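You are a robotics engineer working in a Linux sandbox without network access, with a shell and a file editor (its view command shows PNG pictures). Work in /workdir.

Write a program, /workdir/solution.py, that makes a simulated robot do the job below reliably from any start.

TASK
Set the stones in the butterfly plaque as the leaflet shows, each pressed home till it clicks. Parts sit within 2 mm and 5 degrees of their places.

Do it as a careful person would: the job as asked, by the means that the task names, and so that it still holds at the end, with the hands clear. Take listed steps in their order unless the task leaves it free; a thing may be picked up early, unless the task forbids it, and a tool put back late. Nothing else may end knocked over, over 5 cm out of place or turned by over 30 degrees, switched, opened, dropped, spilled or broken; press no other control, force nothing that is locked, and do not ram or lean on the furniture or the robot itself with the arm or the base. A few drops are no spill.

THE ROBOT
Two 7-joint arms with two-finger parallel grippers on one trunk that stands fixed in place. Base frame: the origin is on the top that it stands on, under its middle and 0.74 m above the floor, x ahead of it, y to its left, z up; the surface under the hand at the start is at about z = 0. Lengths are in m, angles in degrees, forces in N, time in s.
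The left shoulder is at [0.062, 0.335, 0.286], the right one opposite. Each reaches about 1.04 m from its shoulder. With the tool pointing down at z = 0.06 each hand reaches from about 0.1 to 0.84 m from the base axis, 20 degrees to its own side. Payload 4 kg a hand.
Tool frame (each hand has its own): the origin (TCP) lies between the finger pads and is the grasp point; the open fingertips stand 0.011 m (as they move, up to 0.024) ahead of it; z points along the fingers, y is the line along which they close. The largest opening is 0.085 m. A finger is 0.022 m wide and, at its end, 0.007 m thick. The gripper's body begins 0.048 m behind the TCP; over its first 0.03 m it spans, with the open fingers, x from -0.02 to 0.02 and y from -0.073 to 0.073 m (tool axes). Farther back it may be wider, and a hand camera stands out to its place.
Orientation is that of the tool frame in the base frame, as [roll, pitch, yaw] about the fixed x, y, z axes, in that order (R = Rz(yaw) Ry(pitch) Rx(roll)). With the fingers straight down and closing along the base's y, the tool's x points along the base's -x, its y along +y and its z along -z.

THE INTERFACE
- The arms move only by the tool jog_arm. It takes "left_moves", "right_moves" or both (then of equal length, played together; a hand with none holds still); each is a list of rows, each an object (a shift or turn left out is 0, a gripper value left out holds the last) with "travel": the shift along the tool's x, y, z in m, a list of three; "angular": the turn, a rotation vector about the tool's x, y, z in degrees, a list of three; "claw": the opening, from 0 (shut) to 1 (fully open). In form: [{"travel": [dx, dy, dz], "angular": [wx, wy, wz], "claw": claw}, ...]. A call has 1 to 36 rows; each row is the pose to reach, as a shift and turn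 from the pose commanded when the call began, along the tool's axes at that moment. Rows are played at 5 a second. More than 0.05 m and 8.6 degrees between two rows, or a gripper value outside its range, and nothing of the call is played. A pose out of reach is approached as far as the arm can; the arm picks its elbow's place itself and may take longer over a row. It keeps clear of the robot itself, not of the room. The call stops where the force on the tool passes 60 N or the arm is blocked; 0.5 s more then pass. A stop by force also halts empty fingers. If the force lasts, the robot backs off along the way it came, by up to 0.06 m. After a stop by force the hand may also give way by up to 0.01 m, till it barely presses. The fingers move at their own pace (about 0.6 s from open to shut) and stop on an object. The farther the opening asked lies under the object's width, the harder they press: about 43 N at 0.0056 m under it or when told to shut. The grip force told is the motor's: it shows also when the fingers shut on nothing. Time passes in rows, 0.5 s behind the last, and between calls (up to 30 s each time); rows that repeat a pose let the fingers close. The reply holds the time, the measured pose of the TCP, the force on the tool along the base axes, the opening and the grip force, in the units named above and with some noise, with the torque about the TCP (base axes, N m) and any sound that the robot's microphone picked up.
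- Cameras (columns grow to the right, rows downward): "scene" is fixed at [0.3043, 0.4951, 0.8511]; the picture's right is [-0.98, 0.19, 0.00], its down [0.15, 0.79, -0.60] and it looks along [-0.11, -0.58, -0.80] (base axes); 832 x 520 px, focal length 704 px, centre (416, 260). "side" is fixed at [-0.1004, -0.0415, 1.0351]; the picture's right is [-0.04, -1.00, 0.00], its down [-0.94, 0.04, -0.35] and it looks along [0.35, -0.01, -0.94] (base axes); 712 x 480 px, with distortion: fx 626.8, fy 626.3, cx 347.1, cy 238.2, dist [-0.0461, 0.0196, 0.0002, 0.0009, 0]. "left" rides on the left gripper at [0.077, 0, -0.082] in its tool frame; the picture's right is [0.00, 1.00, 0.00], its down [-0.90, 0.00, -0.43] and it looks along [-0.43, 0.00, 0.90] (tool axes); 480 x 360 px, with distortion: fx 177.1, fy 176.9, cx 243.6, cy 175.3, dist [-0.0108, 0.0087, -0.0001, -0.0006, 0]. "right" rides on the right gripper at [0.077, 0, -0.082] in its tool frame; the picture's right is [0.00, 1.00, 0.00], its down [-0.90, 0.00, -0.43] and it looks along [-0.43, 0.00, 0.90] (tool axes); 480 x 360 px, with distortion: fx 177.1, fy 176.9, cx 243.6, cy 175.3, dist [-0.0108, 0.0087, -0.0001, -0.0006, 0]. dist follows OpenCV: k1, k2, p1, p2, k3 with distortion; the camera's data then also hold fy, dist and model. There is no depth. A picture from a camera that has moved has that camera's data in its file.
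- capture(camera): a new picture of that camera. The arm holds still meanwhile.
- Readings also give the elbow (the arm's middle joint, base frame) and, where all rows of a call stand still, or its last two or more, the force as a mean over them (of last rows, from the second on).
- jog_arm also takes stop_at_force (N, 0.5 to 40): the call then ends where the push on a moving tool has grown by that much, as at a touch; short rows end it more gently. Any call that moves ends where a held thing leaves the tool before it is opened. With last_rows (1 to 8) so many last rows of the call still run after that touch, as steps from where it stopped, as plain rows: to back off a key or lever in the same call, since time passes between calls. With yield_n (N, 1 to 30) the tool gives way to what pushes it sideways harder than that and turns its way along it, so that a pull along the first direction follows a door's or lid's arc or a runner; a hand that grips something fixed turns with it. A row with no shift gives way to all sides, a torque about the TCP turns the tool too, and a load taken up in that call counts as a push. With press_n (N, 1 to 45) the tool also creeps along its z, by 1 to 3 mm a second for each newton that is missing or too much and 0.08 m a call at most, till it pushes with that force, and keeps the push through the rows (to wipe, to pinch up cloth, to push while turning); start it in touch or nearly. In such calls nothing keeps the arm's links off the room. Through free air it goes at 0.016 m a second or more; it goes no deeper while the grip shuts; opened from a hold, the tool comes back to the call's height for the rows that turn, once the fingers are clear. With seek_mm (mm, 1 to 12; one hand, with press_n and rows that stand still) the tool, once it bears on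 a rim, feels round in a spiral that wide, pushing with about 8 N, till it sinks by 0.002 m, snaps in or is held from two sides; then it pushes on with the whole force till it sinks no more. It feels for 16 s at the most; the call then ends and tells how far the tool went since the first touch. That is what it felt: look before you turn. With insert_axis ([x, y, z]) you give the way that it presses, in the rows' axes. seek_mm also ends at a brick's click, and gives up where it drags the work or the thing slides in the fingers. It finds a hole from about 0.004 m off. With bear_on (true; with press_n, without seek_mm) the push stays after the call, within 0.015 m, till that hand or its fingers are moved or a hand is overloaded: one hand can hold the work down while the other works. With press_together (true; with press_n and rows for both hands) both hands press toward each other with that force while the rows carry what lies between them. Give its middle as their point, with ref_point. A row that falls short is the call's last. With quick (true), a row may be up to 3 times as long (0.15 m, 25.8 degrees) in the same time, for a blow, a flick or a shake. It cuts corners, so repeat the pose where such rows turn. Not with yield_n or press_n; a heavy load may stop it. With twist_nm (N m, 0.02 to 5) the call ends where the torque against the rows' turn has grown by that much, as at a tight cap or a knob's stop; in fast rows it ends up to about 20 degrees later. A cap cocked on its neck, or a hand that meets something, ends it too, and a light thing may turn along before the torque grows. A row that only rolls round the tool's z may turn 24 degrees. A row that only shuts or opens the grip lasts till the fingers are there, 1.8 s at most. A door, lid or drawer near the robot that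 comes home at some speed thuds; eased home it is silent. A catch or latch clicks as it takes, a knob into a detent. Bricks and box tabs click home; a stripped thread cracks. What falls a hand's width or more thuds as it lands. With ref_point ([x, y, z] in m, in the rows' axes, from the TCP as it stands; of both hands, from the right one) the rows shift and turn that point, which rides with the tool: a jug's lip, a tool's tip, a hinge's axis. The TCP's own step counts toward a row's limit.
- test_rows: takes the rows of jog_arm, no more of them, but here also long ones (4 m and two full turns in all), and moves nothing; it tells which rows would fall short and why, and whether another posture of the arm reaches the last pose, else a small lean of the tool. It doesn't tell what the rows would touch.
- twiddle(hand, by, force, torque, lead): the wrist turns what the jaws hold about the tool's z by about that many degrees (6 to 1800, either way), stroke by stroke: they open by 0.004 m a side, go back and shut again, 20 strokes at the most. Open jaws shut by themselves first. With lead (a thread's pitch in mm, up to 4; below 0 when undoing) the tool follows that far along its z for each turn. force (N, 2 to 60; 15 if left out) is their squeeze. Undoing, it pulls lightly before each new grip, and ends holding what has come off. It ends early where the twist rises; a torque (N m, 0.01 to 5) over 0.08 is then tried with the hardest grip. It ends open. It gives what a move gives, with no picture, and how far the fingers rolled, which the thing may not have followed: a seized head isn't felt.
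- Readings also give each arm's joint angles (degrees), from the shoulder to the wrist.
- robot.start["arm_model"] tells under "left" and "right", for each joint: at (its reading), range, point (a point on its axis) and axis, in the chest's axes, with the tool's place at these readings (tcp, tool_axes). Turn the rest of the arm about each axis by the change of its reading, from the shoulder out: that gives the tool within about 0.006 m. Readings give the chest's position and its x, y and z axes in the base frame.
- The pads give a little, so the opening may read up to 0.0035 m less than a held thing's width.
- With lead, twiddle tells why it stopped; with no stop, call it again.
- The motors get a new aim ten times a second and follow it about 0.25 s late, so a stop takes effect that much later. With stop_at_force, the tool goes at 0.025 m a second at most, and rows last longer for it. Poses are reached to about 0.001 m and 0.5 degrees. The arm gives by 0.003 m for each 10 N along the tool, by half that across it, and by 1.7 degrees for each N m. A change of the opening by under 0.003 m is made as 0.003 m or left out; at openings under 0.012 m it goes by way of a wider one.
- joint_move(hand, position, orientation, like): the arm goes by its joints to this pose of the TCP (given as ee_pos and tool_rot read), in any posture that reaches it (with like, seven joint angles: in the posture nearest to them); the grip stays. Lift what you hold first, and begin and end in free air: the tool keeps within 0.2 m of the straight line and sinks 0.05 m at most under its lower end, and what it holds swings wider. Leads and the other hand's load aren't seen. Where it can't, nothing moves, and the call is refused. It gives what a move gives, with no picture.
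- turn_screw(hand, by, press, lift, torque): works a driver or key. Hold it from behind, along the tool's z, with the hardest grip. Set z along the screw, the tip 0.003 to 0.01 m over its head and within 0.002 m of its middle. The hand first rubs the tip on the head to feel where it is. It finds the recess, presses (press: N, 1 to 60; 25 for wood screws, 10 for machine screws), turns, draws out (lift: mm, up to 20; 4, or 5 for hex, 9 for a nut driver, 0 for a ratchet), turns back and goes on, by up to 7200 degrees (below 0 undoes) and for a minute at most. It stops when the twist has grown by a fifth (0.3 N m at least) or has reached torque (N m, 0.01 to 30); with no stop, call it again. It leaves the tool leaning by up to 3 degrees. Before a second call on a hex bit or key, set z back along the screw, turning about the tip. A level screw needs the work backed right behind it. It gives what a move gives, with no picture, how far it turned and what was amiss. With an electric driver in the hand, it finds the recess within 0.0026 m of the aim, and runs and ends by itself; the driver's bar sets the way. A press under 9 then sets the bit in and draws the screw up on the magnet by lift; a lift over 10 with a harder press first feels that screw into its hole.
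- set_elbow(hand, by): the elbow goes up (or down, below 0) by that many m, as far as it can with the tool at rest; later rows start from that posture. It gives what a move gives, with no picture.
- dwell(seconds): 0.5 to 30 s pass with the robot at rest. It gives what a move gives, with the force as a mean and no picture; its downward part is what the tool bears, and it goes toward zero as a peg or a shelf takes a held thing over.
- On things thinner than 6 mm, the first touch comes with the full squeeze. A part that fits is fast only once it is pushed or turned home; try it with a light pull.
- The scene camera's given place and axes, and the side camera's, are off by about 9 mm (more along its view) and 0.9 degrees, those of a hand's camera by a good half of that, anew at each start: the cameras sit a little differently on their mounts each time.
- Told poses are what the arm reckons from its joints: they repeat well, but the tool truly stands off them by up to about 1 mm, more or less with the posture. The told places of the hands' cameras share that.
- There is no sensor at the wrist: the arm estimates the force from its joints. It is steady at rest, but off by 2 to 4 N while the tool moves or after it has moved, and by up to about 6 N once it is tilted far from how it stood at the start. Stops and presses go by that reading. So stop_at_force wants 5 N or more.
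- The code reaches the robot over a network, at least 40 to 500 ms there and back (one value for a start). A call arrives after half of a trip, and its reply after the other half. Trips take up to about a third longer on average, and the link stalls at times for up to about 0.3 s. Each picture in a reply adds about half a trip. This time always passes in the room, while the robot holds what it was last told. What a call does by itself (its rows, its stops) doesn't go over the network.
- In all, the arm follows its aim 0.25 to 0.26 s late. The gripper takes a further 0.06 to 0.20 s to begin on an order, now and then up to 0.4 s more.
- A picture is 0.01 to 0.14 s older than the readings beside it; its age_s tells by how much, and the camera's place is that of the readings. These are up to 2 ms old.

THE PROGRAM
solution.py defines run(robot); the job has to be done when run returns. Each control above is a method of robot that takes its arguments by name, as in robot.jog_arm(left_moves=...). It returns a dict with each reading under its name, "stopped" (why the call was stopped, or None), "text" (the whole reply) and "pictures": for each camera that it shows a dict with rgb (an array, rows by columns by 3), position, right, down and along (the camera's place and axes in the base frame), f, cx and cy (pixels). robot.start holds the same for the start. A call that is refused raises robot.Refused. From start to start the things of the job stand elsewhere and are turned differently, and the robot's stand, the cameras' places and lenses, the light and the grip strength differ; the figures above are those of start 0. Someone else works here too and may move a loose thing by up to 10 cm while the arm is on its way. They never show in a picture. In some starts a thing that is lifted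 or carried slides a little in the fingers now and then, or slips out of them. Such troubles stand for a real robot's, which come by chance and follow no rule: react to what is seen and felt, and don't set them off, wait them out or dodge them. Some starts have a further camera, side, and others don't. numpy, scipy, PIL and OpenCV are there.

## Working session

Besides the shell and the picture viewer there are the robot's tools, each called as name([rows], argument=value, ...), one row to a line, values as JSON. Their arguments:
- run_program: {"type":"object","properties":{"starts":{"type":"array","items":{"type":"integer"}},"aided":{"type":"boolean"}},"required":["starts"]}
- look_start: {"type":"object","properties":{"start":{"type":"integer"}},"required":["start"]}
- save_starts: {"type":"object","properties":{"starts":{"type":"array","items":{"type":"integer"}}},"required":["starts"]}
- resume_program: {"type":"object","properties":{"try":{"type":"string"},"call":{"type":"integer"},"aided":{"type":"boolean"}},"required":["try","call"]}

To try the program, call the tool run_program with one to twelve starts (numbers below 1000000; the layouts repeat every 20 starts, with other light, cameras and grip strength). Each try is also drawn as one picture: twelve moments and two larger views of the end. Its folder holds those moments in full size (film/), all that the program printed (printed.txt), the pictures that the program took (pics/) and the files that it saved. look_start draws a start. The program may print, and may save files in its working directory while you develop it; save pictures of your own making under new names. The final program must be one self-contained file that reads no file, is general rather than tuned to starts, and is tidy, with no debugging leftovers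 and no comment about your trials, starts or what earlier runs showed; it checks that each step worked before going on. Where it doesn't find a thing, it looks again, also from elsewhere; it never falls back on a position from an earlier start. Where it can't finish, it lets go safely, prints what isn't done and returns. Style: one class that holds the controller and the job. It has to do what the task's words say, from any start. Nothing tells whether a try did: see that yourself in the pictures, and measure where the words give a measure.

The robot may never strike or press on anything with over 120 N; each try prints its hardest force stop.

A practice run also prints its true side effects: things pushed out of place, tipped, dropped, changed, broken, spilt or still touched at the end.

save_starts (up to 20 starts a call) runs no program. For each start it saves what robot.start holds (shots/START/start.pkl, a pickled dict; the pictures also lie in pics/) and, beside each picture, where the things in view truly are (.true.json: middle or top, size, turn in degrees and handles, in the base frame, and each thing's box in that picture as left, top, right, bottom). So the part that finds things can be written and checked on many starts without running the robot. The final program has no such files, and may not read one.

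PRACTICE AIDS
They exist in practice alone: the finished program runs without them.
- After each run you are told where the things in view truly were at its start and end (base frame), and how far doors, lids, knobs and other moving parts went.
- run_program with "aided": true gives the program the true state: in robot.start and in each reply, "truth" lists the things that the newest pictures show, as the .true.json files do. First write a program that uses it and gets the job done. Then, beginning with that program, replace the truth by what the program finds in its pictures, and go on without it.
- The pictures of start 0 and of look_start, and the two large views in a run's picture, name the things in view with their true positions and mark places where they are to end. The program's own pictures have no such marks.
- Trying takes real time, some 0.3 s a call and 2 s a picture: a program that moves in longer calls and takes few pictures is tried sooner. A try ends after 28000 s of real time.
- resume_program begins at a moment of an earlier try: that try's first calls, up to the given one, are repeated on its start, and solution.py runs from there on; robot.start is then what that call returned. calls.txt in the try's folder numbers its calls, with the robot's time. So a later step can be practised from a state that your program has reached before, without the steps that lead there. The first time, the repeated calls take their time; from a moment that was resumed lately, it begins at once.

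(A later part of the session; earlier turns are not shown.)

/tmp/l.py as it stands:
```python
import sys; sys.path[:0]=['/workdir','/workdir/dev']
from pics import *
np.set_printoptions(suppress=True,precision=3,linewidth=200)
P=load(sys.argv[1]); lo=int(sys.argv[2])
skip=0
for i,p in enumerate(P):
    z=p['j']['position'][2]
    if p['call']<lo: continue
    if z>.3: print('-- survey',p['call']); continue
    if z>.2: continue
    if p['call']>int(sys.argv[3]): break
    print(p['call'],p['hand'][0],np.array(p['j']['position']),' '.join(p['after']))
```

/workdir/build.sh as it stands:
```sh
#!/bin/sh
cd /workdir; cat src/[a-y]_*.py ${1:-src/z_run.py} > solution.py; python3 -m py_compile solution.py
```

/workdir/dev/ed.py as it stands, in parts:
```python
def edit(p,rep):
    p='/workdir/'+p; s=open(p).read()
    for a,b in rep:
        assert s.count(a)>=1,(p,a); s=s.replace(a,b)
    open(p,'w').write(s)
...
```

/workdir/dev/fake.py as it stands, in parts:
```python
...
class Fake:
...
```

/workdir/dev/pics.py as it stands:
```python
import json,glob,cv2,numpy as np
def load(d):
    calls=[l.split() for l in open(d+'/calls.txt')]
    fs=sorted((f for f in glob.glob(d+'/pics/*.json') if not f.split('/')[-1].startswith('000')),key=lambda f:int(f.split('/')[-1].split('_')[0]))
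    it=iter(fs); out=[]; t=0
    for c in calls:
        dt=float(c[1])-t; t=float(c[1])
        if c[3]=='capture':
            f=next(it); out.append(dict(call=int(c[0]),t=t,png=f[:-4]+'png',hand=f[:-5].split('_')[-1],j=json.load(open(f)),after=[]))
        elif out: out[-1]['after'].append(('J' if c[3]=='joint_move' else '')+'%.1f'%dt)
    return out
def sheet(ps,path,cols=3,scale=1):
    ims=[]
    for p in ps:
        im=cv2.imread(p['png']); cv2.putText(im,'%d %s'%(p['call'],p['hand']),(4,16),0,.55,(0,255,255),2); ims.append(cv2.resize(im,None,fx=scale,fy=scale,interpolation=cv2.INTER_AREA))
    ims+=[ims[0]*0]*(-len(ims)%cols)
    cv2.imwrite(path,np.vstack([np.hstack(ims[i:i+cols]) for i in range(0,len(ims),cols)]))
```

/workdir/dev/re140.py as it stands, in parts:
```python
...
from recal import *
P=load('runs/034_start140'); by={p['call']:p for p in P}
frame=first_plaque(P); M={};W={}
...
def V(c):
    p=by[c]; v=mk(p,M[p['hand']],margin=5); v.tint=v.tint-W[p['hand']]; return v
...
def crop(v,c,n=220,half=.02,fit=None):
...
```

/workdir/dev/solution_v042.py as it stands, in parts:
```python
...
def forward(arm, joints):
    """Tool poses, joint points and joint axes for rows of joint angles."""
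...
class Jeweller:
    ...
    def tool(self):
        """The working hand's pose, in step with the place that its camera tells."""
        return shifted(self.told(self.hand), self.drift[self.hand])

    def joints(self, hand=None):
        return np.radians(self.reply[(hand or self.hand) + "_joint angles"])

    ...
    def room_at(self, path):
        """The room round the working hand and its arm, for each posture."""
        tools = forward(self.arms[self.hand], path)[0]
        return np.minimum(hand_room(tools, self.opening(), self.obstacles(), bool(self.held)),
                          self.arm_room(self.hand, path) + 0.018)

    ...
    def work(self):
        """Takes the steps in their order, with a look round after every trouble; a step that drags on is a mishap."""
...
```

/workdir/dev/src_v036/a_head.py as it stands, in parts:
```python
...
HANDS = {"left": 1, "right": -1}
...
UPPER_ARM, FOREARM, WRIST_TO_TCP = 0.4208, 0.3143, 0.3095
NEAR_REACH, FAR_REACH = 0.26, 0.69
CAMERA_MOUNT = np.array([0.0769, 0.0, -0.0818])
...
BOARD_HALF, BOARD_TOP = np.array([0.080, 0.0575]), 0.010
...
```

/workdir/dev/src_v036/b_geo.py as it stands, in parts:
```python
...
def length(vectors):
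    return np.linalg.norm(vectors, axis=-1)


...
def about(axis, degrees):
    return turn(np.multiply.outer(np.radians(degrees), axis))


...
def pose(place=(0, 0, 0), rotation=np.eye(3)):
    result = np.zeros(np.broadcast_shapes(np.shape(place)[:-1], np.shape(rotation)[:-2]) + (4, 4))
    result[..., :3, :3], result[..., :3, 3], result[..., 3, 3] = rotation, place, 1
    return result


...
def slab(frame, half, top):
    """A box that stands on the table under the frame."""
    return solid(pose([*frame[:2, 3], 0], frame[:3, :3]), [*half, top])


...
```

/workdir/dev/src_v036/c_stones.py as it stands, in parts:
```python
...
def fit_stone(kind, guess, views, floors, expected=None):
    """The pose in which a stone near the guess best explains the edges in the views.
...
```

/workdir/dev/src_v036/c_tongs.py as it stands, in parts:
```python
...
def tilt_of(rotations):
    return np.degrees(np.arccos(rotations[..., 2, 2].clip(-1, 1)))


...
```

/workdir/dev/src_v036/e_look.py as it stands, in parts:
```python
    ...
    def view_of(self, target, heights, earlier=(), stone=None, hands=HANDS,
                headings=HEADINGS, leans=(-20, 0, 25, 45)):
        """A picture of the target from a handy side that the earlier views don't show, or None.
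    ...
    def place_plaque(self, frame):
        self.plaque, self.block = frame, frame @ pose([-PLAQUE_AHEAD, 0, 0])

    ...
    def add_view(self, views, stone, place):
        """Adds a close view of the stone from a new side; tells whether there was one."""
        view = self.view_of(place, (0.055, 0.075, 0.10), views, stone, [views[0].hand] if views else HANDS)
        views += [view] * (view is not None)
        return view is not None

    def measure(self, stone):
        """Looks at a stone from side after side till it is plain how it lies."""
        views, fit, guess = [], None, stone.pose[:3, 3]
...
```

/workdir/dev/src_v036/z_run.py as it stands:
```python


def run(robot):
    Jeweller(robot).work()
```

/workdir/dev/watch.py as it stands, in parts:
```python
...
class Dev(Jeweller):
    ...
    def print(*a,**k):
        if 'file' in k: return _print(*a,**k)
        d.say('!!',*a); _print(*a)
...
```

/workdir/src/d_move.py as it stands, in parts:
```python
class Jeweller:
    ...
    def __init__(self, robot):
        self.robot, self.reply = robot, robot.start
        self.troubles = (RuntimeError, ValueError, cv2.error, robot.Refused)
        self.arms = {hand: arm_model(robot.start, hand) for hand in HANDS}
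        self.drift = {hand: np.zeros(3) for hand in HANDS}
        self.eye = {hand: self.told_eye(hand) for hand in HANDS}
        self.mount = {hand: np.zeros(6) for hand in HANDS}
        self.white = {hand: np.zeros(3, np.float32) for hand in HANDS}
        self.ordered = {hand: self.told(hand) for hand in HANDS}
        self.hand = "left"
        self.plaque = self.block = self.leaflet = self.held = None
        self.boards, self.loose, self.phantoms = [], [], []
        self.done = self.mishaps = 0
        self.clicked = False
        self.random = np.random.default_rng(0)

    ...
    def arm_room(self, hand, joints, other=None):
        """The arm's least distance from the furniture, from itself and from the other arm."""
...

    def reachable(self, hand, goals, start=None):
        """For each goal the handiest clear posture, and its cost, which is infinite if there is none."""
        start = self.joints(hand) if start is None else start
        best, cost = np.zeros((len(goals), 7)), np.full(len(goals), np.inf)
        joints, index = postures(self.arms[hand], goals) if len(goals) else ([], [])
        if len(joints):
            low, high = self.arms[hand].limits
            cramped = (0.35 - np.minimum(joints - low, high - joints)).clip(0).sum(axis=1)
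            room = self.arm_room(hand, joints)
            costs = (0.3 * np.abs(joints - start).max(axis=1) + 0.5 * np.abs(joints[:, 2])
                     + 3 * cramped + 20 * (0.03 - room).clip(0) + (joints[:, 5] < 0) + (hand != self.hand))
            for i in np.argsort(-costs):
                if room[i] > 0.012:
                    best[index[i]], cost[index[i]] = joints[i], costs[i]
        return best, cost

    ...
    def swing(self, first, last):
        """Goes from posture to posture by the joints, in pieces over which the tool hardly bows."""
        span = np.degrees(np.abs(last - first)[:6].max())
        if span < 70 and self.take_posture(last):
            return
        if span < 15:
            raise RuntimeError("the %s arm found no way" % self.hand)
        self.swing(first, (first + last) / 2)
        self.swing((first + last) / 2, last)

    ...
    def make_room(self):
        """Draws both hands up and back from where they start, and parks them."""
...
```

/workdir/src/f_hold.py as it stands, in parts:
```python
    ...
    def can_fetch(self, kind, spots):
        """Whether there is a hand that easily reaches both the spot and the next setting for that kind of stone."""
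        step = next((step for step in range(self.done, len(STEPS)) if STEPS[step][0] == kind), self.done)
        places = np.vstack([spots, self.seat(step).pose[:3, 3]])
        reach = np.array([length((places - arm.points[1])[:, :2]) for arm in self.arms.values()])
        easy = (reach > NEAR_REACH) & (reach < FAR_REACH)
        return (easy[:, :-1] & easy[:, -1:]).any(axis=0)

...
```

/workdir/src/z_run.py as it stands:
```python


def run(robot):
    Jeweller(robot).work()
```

```bash
cd /workdir && sleep 2; export OMP_NUM_THREADS=1 OPENBLAS_NUM_THREADS=1 && python /tmp/l.py runs/042_start168 560 1230
```

```text
560 l [ 0.249 -0.123  0.104] 2.5 J3.5 1.2
564 l [ 0.219 -0.109  0.155] 1.3 2.4 1.2 1.1 2.0 1.2
571 l [0.257 0.064 0.149] 1.2 2.5 0.8 0.8 0.8 0.7 0.9 0.7 1.2 1.0 1.1 2.0 3.1
585 l [0.155 0.258 0.166] 2.8
594 l [0.141 0.103 0.167] 3.3
596 l [0.259 0.172 0.165] 2.8
598 l [0.172 0.186 0.166] 2.7
600 l [0.079 0.207 0.161] J7.1 1.2
-- survey 603
643 l [ 0.102 -0.126  0.136] 2.1
645 l [ 0.17  -0.206  0.105] 3.6
647 l [ 0.216 -0.067  0.104] 5.4 J2.9 1.2
651 l [ 0.192 -0.149  0.145] 1.2 2.4 1.2 1.2 2.1 2.7 1.0 1.2 1.2 1.6
662 l [ 0.274 -0.171  0.136] 2.2
664 l [ 0.257 -0.264  0.105] J4.9 1.2
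667 l [ 0.192 -0.196  0.105] 5.2 2.6
670 l [ 0.139 -0.171  0.121] 1.2 2.4 1.0 1.2 5.9 J7.7 1.2 2.8 0.9 1.2 1.4 1.8 J2.5 J2.6 2.0
686 l [0.35  0.315 0.136] J7.1 1.2
689 l [0.438 0.301 0.104] 3.5
691 l [0.4   0.393 0.105] 1.8 2.8
694 l [0.438 0.287 0.146] 1.3 2.4 1.2 1.1 2.8 J3.7 1.5 1.2
703 l [ 0.208 -0.013  0.149] 1.3 2.7 0.7 0.8 0.8 0.7 0.8 1.2 1.4 1.2 1.2 4.3
716 l [0.155 0.256 0.166] 1.9
718 l [0.14  0.099 0.166] 3.1 1.1
723 l [0.292 0.307 0.166] J4.6 1.2
-- survey 728
768 l [0.138 0.24  0.166] 3.0 1.5
771 l [0.225 0.353 0.167] 2.2 J2.8 1.2
-- survey 783
826 l [0.156 0.259 0.166] 2.1
828 l [0.142 0.08  0.187] 3.0 1.2
833 l [0.292 0.307 0.166] 3.6 J5.6 J5.5 1.2
-- survey 838
879 l [0.162 0.244 0.165] 1.9
881 l [0.145 0.089 0.165] 2.7 J2.8 J2.8 1.1
894 l [0.221 0.344 0.185] 2.6 J2.8 J2.7 1.2
899 l [0.076 0.209 0.161] J11.6 1.2
-- survey 902
943 l [0.139 0.24  0.165] J3.1 J2.4 2.0
947 l [0.225 0.353 0.166] 2.2 2.4 1.2
951 l [0.14  0.08  0.185] 3.8 1.9
954 l [0.281 0.212 0.166] 3.5
960 l [0.16  0.281 0.166] 3.1 J5.6 J5.6 1.2
-- survey 965
1006 l [0.155 0.258 0.166] 2.0 J2.4 J2.4 1.2
1016 l [0.14  0.101 0.165] 2.6 2.4 1.5
-- survey 1030
1074 l [0.141 0.235 0.186] 3.0 1.6
1077 l [0.227 0.353 0.166] 1.9
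1079 l [0.282 0.212 0.166] 3.2 2.6
1082 l [0.14  0.078 0.186] 3.5
1084 l [0.185 0.169 0.166] 3.0
1086 l [0.072 0.197 0.181] 3.1 J3.4 1.6
-- survey 1092
1138 r [0.158 0.258 0.182] 1.7 J4.0 1.2
1142 r [0.202 0.366 0.137] 1.8 1.8 1.4
1146 r [0.031 0.196 0.137] 4.6 2.0 J8.4 1.2
1151 r [0.203 0.211 0.096] 1.2 2.4 1.1 1.2 2.0 2.8 1.0 1.2 1.3 4.4
1162 r [0.266 0.35  0.137] 3.5
1164 r [0.281 0.261 0.106] 2.0
1166 r [0.349 0.333 0.106] 1.7 2.0
1169 r [0.314 0.376 0.146] 1.3 2.4 1.1 1.2 2.9 1.1 1.2
1177 r [0.21  0.069 0.152] 1.3 2.6 0.8 0.8 0.8 0.8 1.2 1.4 1.1 1.2 3.6
1189 r [ 0.252 -0.211  0.161] J3.8 1.1
1192 r [ 0.184 -0.104  0.136] 2.8
1194 r [ 0.319 -0.11   0.181] 6.0 1.2 2.8 J2.9 J3.1 1.3
1201 l [ 0.176 -0.279  0.156] 1.3 2.4 0.9 1.2 2.8 1.1 1.2
1209 l [0.243 0.043 0.15 ] 1.3 2.5 0.8 0.7 0.8 0.8 0.8 1.2 1.0 1.1 1.2 3.5
1222 l [0.224 0.214 0.16 ] 1.7
1224 l [0.159 0.102 0.16 ] 1.6 J3.6 1.2
1228 l [0.231 0.364 0.161] 3.3
1230 l [0.358 0.257 0.165] 4.0
```

```bash
cd /workdir && cat runs/042_start168/printed.txt; echo; cat runs/042_start160/printed.txt; awk '$1>=583 && $1<=596' runs/042_start168/calls.txt; echo;  awk '$1>=612 && $1<=628' runs/042_start160/calls.txt; export OMP_NUM_THREADS=1; python - <<'E'
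import sys; sys.path[:0]=['/workdir','/workdir/dev']
from pics import *
P=load('runs/042_start168'); by={p['call']:p for p in P}
sheet([by[c] for c in (585,594,596,598,600,716,718,723,1138)],'/tmp/a.png')
E
```

```text
Step 3: the black stone is not where it was seen
Step 3: no black stone is in sight
Step 3: the black stone is not where it was seen
Step 3: the black stone is not where it was seen
Step 6: the purple stone is not where it was seen
Step 7: the purple stone is not where it was seen
Step 7: the purple stone is not where it was seen
Step 7: the purple stone is not where it was seen
Step 7: the purple stone is not where it was seen
Step 7: the purple stone is not where it was seen
Step 7: the purple stone is not where it was seen
Step 7: the purple stone is not where it was seen
All the stones are set.

Step 1: the orange stone can't be made out under the hand
Step 3: stopped in row 3 (left hand): the held thing left the tool; the commanded pose is now the measured one
Step 7: the right arm found no way
Step 7: the left arm found no way
Step 7: the right arm found no way
Step 7: the left arm found no way
Step 7: the right arm found no way
Step 7: the right arm found no way
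All the stones are set.
583 1102.7 s jog_arm
584 1105.8 s jog_arm
585 1105.9 s capture
586 1108.7 s jog_arm
587 1108.7 s capture
588 1110.5 s jog_arm
589 1113.3 s joint_move
590 1114.5 s jog_arm
591 1114.6 s capture
592 1118.9 s joint_move
593 1120.1 s jog_arm
594 1120.2 s capture
595 1123.5 s jog_arm
596 1123.6 s capture

612 1137.9 s capture
613 1139.8 s jog_arm
614 1139.9 s capture
615 1147.0 s jog_arm
616 1149.8 s joint_move
617 1152.5 s joint_move
618 1154.2 s jog_arm
619 1155.4 s jog_arm
620 1160.0 s joint_move
621 1162.6 s joint_move
622 1164.4 s joint_move
623 1165.4 s jog_arm
624 1166.6 s jog_arm
625 1169.4 s joint_move
626 1172.1 s joint_move
627 1173.3 s jog_arm
628 1173.4 s capture
```

View /tmp/a.png

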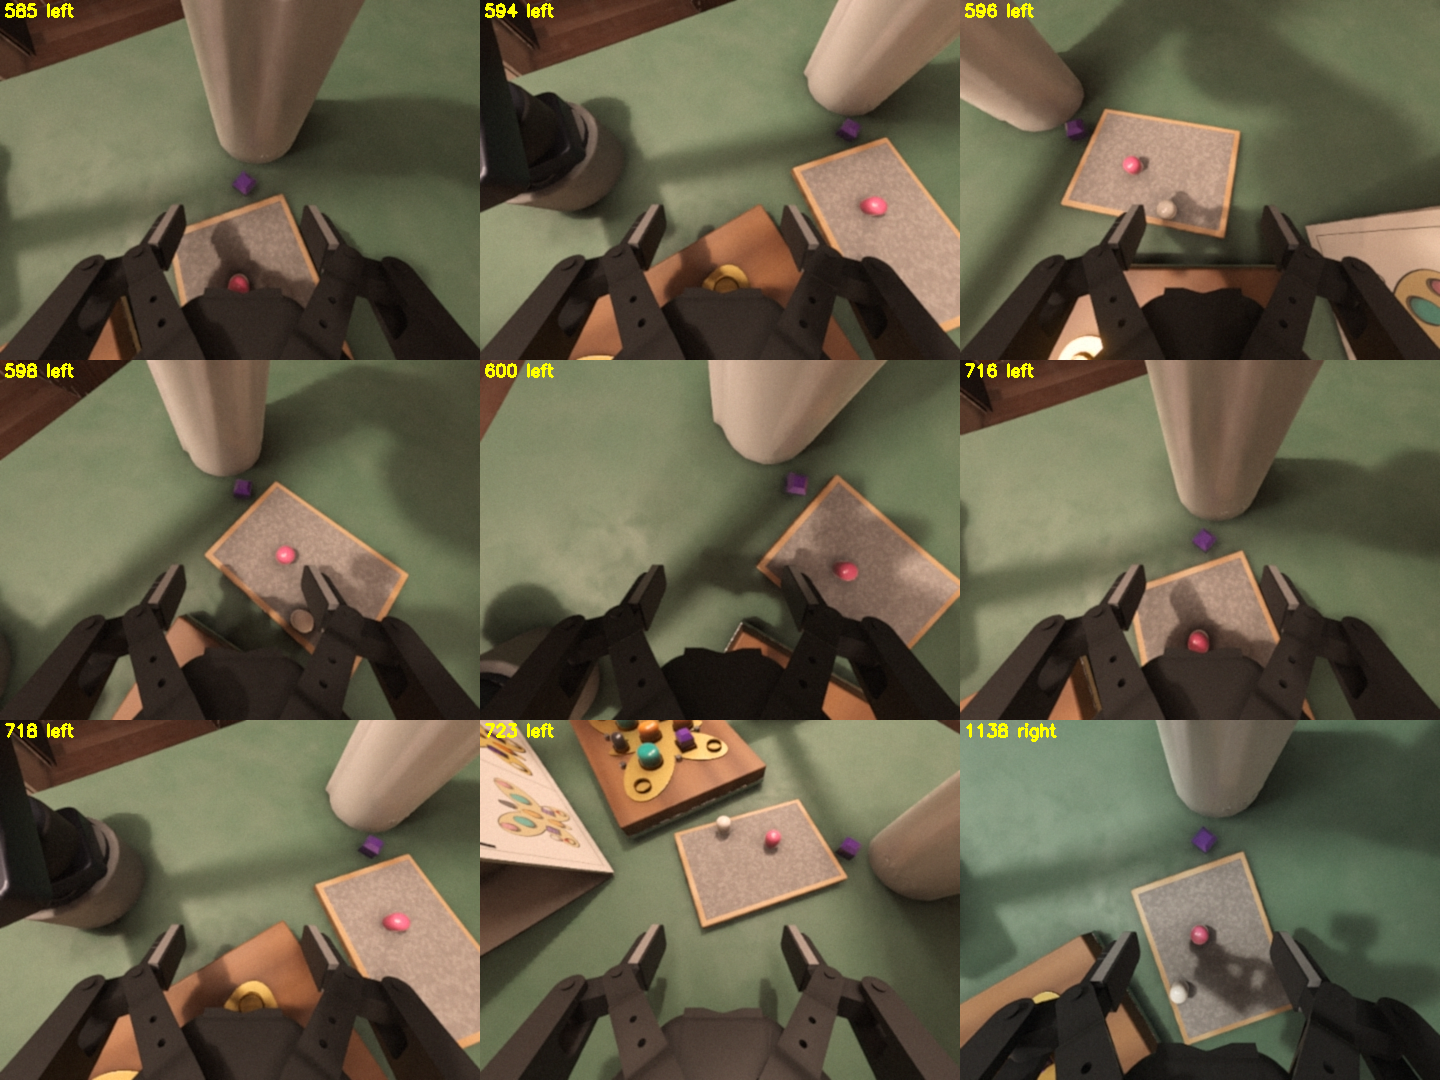

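```bash
cd /workdir && export OMP_NUM_THREADS=1 OPENBLAS_NUM_THREADS=1 && sed -e "s#load('runs/034_start140')#load(sys.argv[1])#" -e '/^if __name__/,$d' dev/re140.py > dev/reany.py && cat > /tmp/r.py <<'E'
import sys; sys.path[:0]=['/workdir','/workdir/dev']
from reany import *
print(M,W)
calls=[p['call'] for p in P]
board=pose([.209,.239,0],about(Z,-11)); floors=[slab(board,BOARD_HALF,BOARD_TOP)]+floors
rows=[]
for a,b in [(585,600),(716,723),(768,780),(826,835),(879,900),(943,961),(1006,1027),(1074,1087),(1138,1147)]:
    g=[c for c in calls if a<=c<=b]; vs=[V(c) for c in g]; guess=np.array([.114,.283,.009])
    out=[]
    for k in range(3,len(vs)+1):
        f=fit_stone('purple',guess,vs[:k],floors); out.append('%d: t%.0f s%.2f l%.2f'%(k,tilt_of(f.pose),f.score,f.lead))
    print(a,f.pose[:3,3]*1e3,' | '.join(out),'dist',np.array([length(v.camera[:3,3]-guess) for v in vs])*100)
    if len(rows)<4 or a==1138: rows.append(np.hstack([crop(v,f.pose[:3,3],160,fit=f) for v in vs[:3]]))
cv2.imwrite('/tmp/a.png',np.vstack(rows))
E
python /tmp/r.py runs/042_start168
```

```text
{'right': array([-0., -0.,  0., -0.,  0.,  0.]), 'left': array([ 0.,  0., -0., -0., -0., -0.])} {'right': array([-0.1, -0.2,  4.8], dtype=float32), 'left': array([-0. , -0.3,  4.8], dtype=float32)}
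585 [115.2 281.    8.2] 3: t180 s0.16 l0.02 | 4: t180 s0.16 l0.06 | 5: t180 s0.17 l0.01 | 6: t0 s0.20 l0.05 | 7: t0 s0.20 l0.08 dist [17.8 27.5 28.4 25.2 25.2 20.7 18.6]
716 [114.5 280.8   7.6] 3: t135 s0.22 l0.02 | 4: t180 s0.14 l0.00 dist [17.9 25.4 27.7 25. ]
768 [114.  283.3   8. ] 3: t0 s0.33 l0.10 | 4: t0 s0.18 l0.01 | 5: t0 s0.08 l0.01 dist [17.9 21.8 28.4 32.  32. ]
826 [114.5 281.8   7. ] 3: t135 s0.18 l0.01 | 4: t180 s0.13 l0.06 dist [17.8 28.2 27.7 24.9]
879 [114.9 281.    8.5] 3: t135 s0.22 l0.00 | 4: t180 s0.15 l0.01 | 5: t0 s0.19 l0.05 | 6: t0 s0.19 l0.05 | 7: t0 s0.11 l0.03 dist [18.2 26.2 27.5 31.6 28.  22.9 18.6]
943 [114.  281.2   8.7] 3: t180 s0.35 l0.08 | 4: t0 s0.30 l0.04 | 5: t180 s0.20 l0.01 | 6: t0 s0.17 l0.03 | 7: t0 s0.18 l0.02 dist [17.8 21.8 28.1 25.1 31.8 31.8 17.8]
1006 [115.4 281.5   9.5] 3: t180 s0.20 l0.05 | 4: t0 s0.20 l0.08 | 5: t0 s0.18 l0.03 | 6: t90 s0.16 l0.02 | 7: t90 s0.08 l0.00 dist [17.8 27.7 28.6 25.3 27.7 28.5 23.8]
1074 [113.9 281.    7.2] 3: t0 s0.28 l0.10 | 4: t0 s0.22 l0.04 | 5: t180 s0.20 l0.04 | 6: t180 s0.20 l0.03 dist [20.  21.8 25.1 28.3 22.  20.9]
1138 [113.8 284.4   8.5] 3: t0 s0.56 l0.38 dist [17.7 17.3 17.4]
```

View /tmp/a.png

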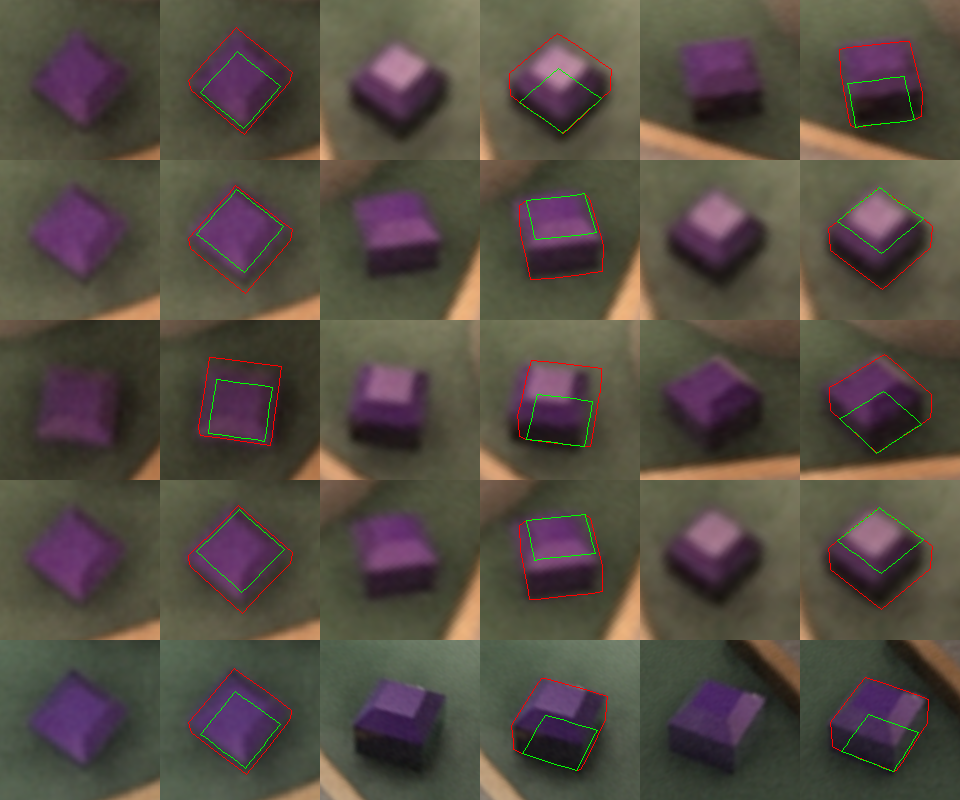

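```bash
cd /workdir && rm -rf dev/src_v042 && cp -r src dev/src_v042 && cat > dev/refuse.py <<'E'
np.set_printoptions(suppress=True,linewidth=200,precision=1)
class Done(BaseException): pass
class Dev(Jeweller):
    fails=0
    def take_posture(s,joints):
        r=s.robot; goal=forward(s.arms[s.hand],joints[None])[0][0]
        class W:
            Refused=r.Refused
            def joint_move(_,**k):
                try: return r.joint_move(**k)
                except r.Refused as e:
                    print('REF',s.hand,'from',np.degrees(s.joints()),s.tool()[:3,3]*1e3,'to',np.degrees(joints),goal[:3,3]*1e3,'room %.0f'%(1e3*s.room_at(joints[None])[0]),str(e)[:330]); raise
        s.robot=W()
        try: return super().take_posture(joints)
        finally: s.robot=r
    def pick(s,st,way):
        T=st.pose@way.grip
        print('pick',way.hand,st.pose[:3,3]*1e3,'tilt %.0f'%tilt_of(st.pose),'head %.0f lean %.0f cost %.2f'%(np.degrees(np.arctan2(T[1,0],T[0,0])),np.degrees(np.arcsin(T[2,0])),way.cost),np.degrees(way.joints))
        try: super().pick(st,way)
        except RuntimeError:
            s.fails+=1
            if s.fails==3: raise Done
            raise
        raise Done
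def run(robot):
    d=Dev(robot); d.done=6
    stones=d.stones; d.stones=lambda but=None: [] if d.plaque is None else stones(but)
    try: d.work()
    except Done: pass
E
./build.sh dev/refuse.py
```

```text
(no output)
```

resume_program(try="042_start160", call=627)

```text
start 160: the program crashed; ended at 1173 s after 0 calls; force stops 0; side effects: none; picture: runs/043_start160/film.png
truly, at the start (base frame, m): black round stone middle [0.329, 0.08, 0.008], turned -124.0 degrees; orange oval stone middle [0.188, 0.202, 0.008], turned -78.0 degrees; orange oval stone middle [0.309, -0.256, 0.013], turned 107.0 degrees; teal round stone middle [0.252, 0.161, 0.018], turned 25.0 degrees; pink round stone middle [0.168, 0.082, 0.018], turned 179.0 degrees; purple square stone middle [0.238, 0.113, 0.018], turned -166.0 degrees; white round stone middle [0.114, 0.184, 0.008], turned -69.0 degrees; teal round stone middle [0.167, -0.294, 0.018], turned -57.0 degrees; pink round stone middle [0.241, -0.198, 0.008], turned 2.0 degrees; purple square stone middle [0.155, -0.349, 0.009], turned 150.0 degrees; white round stone middle [0.131, -0.219, 0.008], turned 174.0 degrees; butterfly plaque leaflet middle [0.494, 0.024, 0.133], turned -86.0 degrees; headscarf middle [0.388, -0.568, 0.026], its own corners [[0.467, -0.513, 0.005], [0.434, -0.589, 0.012], [0.344, -0.707, 0.003], [0.31, -0.52, 0.001]], 26% lying open; butterfly plaque middle [0.231, -0.07, 0.027], turned -90.0 degrees; stone board middle [0.22, 0.135, 0.005], turned -90.0 degrees; stone board middle [0.22, -0.275, 0.005], turned -90.0 degrees
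truly, at the end (base frame, m): black round stone middle [0.28, -0.07, 0.034], turned 158.0 degrees; orange oval stone middle [0.194, -0.071, 0.034], turned -89.0 degrees; orange oval stone middle [0.24, -0.07, 0.034], turned -88.0 degrees; teal round stone middle [0.257, -0.112, 0.034], turned -31.0 degrees; pink round stone middle [0.168, 0.081, 0.018], turned 179.0 degrees; purple square stone middle [0.207, -0.034, 0.034], turned 180.0 degrees; white round stone middle [0.114, 0.184, 0.008], turned -69.0 degrees; teal round stone middle [0.257, -0.028, 0.034], turned -101.0 degrees; pink round stone middle [0.241, -0.198, 0.008], turned 2.0 degrees; purple square stone middle [0.155, -0.349, 0.009], turned 150.0 degrees; white round stone middle [0.131, -0.219, 0.008], turned 174.0 degrees; butterfly plaque middle [0.231, -0.07, 0.027], turned -90.0 degrees; setting block middle [0.23, -0.07, 0.015], turned -90.0 degrees; butterfly plaque leaflet middle [0.494, 0.024, 0.133], turned -86.0 degrees; stone board middle [0.22, -0.275, 0.005], turned -90.0 degrees; stone board middle [0.22, 0.135, 0.005], turned -90.0 degrees
Traceback (most recent call last):
  File "solution.py", line 1766, in run
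    d=Dev(robot); d.done=6
  File "solution.py", line 915, in __init__
    self.eye = {hand: self.told_eye(hand) for hand in HANDS}
                      ~~~~~~~~~~~~~^^^^^^
  File "solution.py", line 934, in told_eye
    picture, tool = self.robot.start["pictures"][hand], self.told(hand)
                    ~~~~~~~~~~~~~~~~~~~~~~~~~~~~^^^^^^
KeyError: 'left'
```

```bash
cd /workdir && ./build.sh && cmp solution.py dev/solution_v042.py && echo restored; ls runs | tail -2
```

```text
restored
042_start169
043_start160
```

```bash
cd /workdir && sed -i 's/^    fails=0/    fails=0\n    def told_eye(s,h): return CAMERA_MOUNT/' dev/refuse.py && ./build.sh dev/refuse.py
```

```text
(no output)
```

resume_program(try="042_start160", call=627)

```text
start 160: the program ran to its end; ended at 1459 s after 149 calls; force stops 0; side effects: fly low r is still touched; picture: runs/044_start160/film.png
truly, at the start (base frame, m): black round stone middle [0.329, 0.08, 0.008], turned -124.0 degrees; orange oval stone middle [0.188, 0.202, 0.008], turned -78.0 degrees; orange oval stone middle [0.309, -0.256, 0.013], turned 107.0 degrees; teal round stone middle [0.252, 0.161, 0.018], turned 25.0 degrees; pink round stone middle [0.168, 0.082, 0.018], turned 179.0 degrees; purple square stone middle [0.238, 0.113, 0.018], turned -166.0 degrees; white round stone middle [0.114, 0.184, 0.008], turned -69.0 degrees; teal round stone middle [0.167, -0.294, 0.018], turned -57.0 degrees; pink round stone middle [0.241, -0.198, 0.008], turned 2.0 degrees; purple square stone middle [0.155, -0.349, 0.009], turned 150.0 degrees; white round stone middle [0.131, -0.219, 0.008], turned 174.0 degrees; butterfly plaque leaflet middle [0.494, 0.024, 0.133], turned -86.0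 degrees; headscarf middle [0.388, -0.568, 0.026], its own corners [[0.467, -0.513, 0.005], [0.434, -0.589, 0.012], [0.344, -0.707, 0.003], [0.31, -0.52, 0.001]], 26% lying open; butterfly plaque middle [0.231, -0.07, 0.027], turned -90.0 degrees; stone board middle [0.22, 0.135, 0.005], turned -90.0 degrees; stone board middle [0.22, -0.275, 0.005], turned -90.0 degrees
truly, at the end (base frame, m): black round stone middle [0.28, -0.07, 0.034], turned 158.0 degrees; orange oval stone middle [0.194, -0.071, 0.034], turned -89.0 degrees; orange oval stone middle [0.24, -0.07, 0.034], turned -88.0 degrees; teal round stone middle [0.257, -0.112, 0.034], turned -31.0 degrees; pink round stone middle [0.168, 0.081, 0.018], turned 179.0 degrees; purple square stone middle [0.207, -0.034, 0.034], turned 180.0 degrees; white round stone middle [0.114, 0.184, 0.008], turned -69.0 degrees; teal round stone middle [0.257, -0.028, 0.034], turned -101.0 degrees; pink round stone middle [0.241, -0.198, 0.008], turned 2.0 degrees; purple square stone middle [0.154, -0.349, 0.044], turned 150.0 degrees; white round stone middle [0.131, -0.219, 0.008], turned 174.0 degrees; stone board middle [0.22, -0.275, 0.005], turned -90.0 degrees; butterfly plaque middle [0.231, -0.07, 0.027], turned -90.0 degrees; setting block middle [0.23, -0.07, 0.015], turned -90.0 degrees; headscarf middle [0.388, -0.568, 0.026], its own corners [[0.467, -0.513, 0.005], [0.434, -0.589, 0.012], [0.344, -0.707, 0.003], [0.31, -0.52, 0.001]], 26% lying open
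pick right [ 152.5 -350.2    9.3] tilt 90 head 90 lean 60 cost 5.53 [ -43.4   63.    40.6  131.2  -38.2   73.1 -143.1]
REF right from [-28.8  17.2  23.6 113.9 -17.   71.  -72.3] [ 284.2 -484.2  198.8] to [ -41.6   56.5   44.3  132.4  -33.1   76.8 -146. ] [ 153.  -365.1  100.3] room 8 it found no way there; nothing moved
REF right from [ -34.4   37.4   35.5  123.3  -25.7   74.4 -107.9] [ 200.8 -429.9  126.5] to [ -41.6   56.5   44.3  132.4  -33.1   76.8 -146. ] [ 153.  -365.1  100.3] room 8 it found no way there; nothing moved
REF right from [ -37.9   47.1   40.1  127.8  -29.4   75.9 -126.7] [ 172.1 -396.7  110.1] to [ -41.6   56.5   44.3  132.4  -33.1   76.8 -146. ] [ 153.  -365.1  100.3] room 8 it found no way there; nothing moved
Step 7: the right arm found no way
pick right [ 155.3 -348.1    9. ] tilt 90 head -120 lean 52 cost 4.79 [  72.    56.1   41.1  135.1  -13.    48.6 -136.8]
```

```bash
cd /workdir && ./build.sh && cmp solution.py dev/solution_v042.py && echo restored
```

```text
restored
```

```bash
cd /workdir && export OMP_NUM_THREADS=1 OPENBLAS_NUM_THREADS=1 && python - <<'E'
exec(open('/workdir/dev/ed.py').read())
edit('src/a_head.py',[("NEAR_REACH, FAR_REACH = 0.26, 0.69","CRAMPED_REACH, NEAR_REACH, FAR_REACH = 0.15, 0.26, 0.69")])
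edit('src/d_move.py',[
('''        self.hand = "left"
''','''        self.refused = {hand: [] for hand in HANDS}
        self.hand = "left"
'''),
('''            room = self.arm_room(hand, joints)
            costs = (0.3 * np.abs(joints - start).max(axis=1) + 0.5 * np.abs(joints[:, 2])
''','''            room = self.arm_room(hand, joints)
            refusals = sum(np.abs(joints - other).max(axis=1) < 0.35 for other in self.refused[hand])
            costs = (0.3 * np.abs(joints - start).max(axis=1) + 0.5 * np.abs(joints[:, 2]) + 8 * refusals
'''),
('''        if span < 15:
            raise''','''        if span < 15:
            self.refused[self.hand].append(last)
            raise'''),
('''    def reachable(self, hand, goals, start=None):
''','''    def reach_to(self, hand, places):
        """How far the places lie from that arm's shoulder, seen from above."""
        return length((places - self.arms[hand].points[1])[..., :2])

    def reachable(self, hand, goals, start=None):
''')])
edit('src/f_hold.py',[("np.array([length((places - arm.points[1])[:, :2]) for arm in self.arms.values()])","np.array([self.reach_to(hand, places) for hand in HANDS])")])
edit('src/e_look.py',[('''        """Adds a close view of the stone from a new side; tells whether there was one."""
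        view = self.view_of(place, (0.055, 0.075, 0.10), views, stone, [views[0].hand] if views else HANDS)
''','''        """Adds a close view of the stone from a new side; tells whether there was one.

        An arm gets poor views of what lies by its own base, so there it only looks at every second attempt.
        """
        hands = [hand for hand in HANDS if self.reach_to(hand, place) > CRAMPED_REACH or self.mishaps % 2]
        view = self.view_of(place, (0.055, 0.075, 0.10), views, stone, [views[0].hand] if views else hands)
''')])
E
./build.sh; awk 'length>120' solution.py; diff dev/solution_v042.py solution.py
cat > /tmp/v.py <<'E'
import sys; sys.argv=sys.argv[:1]
exec(open('/workdir/dev/t_plan.py').read().split("for n in map(int")[0])
class E(D):
    def look(s):
        C=s.tool()@pose(CAMERA_MOUNT); return Record(hand=s.hand,camera=C)
for n,p in [(8,(.114,.283)),(0,(.155,-.349)),(3,(.132,.301)),(3,(.131,.247)),(18,(.173,-.383)),(16,(.119,.246)),(3,(.125,-.228)),(1,(.10,-.42))]:
  o=[]
  for m in (0,1):
    f=Fake(n); d=E(f); d.make_room()
    for t in f.T:
        c=np.array(t['centre']); nm=t['name']
        if nm in('setting block','butterfly plaque'): d.place_plaque(pose([c[0]+.001,c[1],0],about(Z,t['yaw']+90)))
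        if nm.endswith('leaflet'): d.leaflet=pose([c[0],c[1],0],about(Z,t['yaw']+90))@pose([-.097,0,0])
    d.mishaps=m; d.hand='left' if p[1]>0 else 'right'; pl=np.array([*p,.009]); st=Record(kind='purple',pose=pose(pl)); d.loose=[st]; vs=[]
    while len(vs)<4 and d.add_view(vs,st,pl): pass
    o.append((vs and vs[0].hand,[round(100*length(v.camera[:3,3]-pl)) for v in vs]))
  print(n,p,o,flush=True)
E
python /tmp/v.py
```

```text
24c24
< NEAR_REACH, FAR_REACH = 0.26, 0.69
---
> CRAMPED_REACH, NEAR_REACH, FAR_REACH = 0.15, 0.26, 0.69
918a919
>         self.refused = {hand: [] for hand in HANDS}
1029a1031,1034
>     def reach_to(self, hand, places):
>         """How far the places lie from that arm's shoulder, seen from above."""
>         return length((places - self.arms[hand].points[1])[..., :2])
> 
1039c1044,1045
<             costs = (0.3 * np.abs(joints - start).max(axis=1) + 0.5 * np.abs(joints[:, 2])
---
>             refusals = sum(np.abs(joints - other).max(axis=1) < 0.35 for other in self.refused[hand])
>             costs = (0.3 * np.abs(joints - start).max(axis=1) + 0.5 * np.abs(joints[:, 2]) + 8 * refusals
1092a1099
>             self.refused[self.hand].append(last)
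1361,1362c1368,1373
<         """Adds a close view of the stone from a new side; tells whether there was one."""
<         view = self.view_of(place, (0.055, 0.075, 0.10), views, stone, [views[0].hand] if views else HANDS)
---
>         """Adds a close view of the stone from a new side; tells whether there was one.
> 
>         An arm gets poor views of what lies by its own base, so there it only looks at every second attempt.
>         """
>         hands = [hand for hand in HANDS if self.reach_to(hand, place) > CRAMPED_REACH or self.mishaps % 2]
>         view = self.view_of(place, (0.055, 0.075, 0.10), views, stone, [views[0].hand] if views else hands)
1466c1477
<         reach = np.array([length((places - arm.points[1])[:, :2]) for arm in self.arms.values()])
---
>         reach = np.array([self.reach_to(hand, places) for hand in HANDS])
8 (0.114, 0.283) [('right', [16, 17, 17, 14]), ('left', [17, 24, 26, 24])]
0 (0.155, -0.349) [('left', [16, 17, 14, 21]), ('right', [17, 21, 21, 21])]
3 (0.132, 0.301) [('right', [16, 17, 21, 14]), ('left', [19, 24, 26, 24])]
3 (0.131, 0.247) [('right', [16, 17, 14, 14]), ('left', [17, 21, 24, 23])]
18 (0.173, -0.383) [('left', [16, 17, 14, 21]), ('right', [17, 21, 24, 21])]
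16 (0.119, 0.246) [('right', [16, 17, 14, 14]), ('left', [17, 24, 21, 27])]
3 (0.125, -0.228) [('left', [16, 17, 14, 14]), ('right', [17, 21, 27, 24])]
1 (0.1, -0.42) [('left', [17, 21, 24, 21]), ('right', [17, 21, 27, 24])]
```

```bash
cd /workdir && cp solution.py dev/solution_v045.py && tail -5 solution.py
```

```text
        print("Not set: " + ", ".join(left) if left else "All the stones are set.")


def run(robot):
    Jeweller(robot).work()
```

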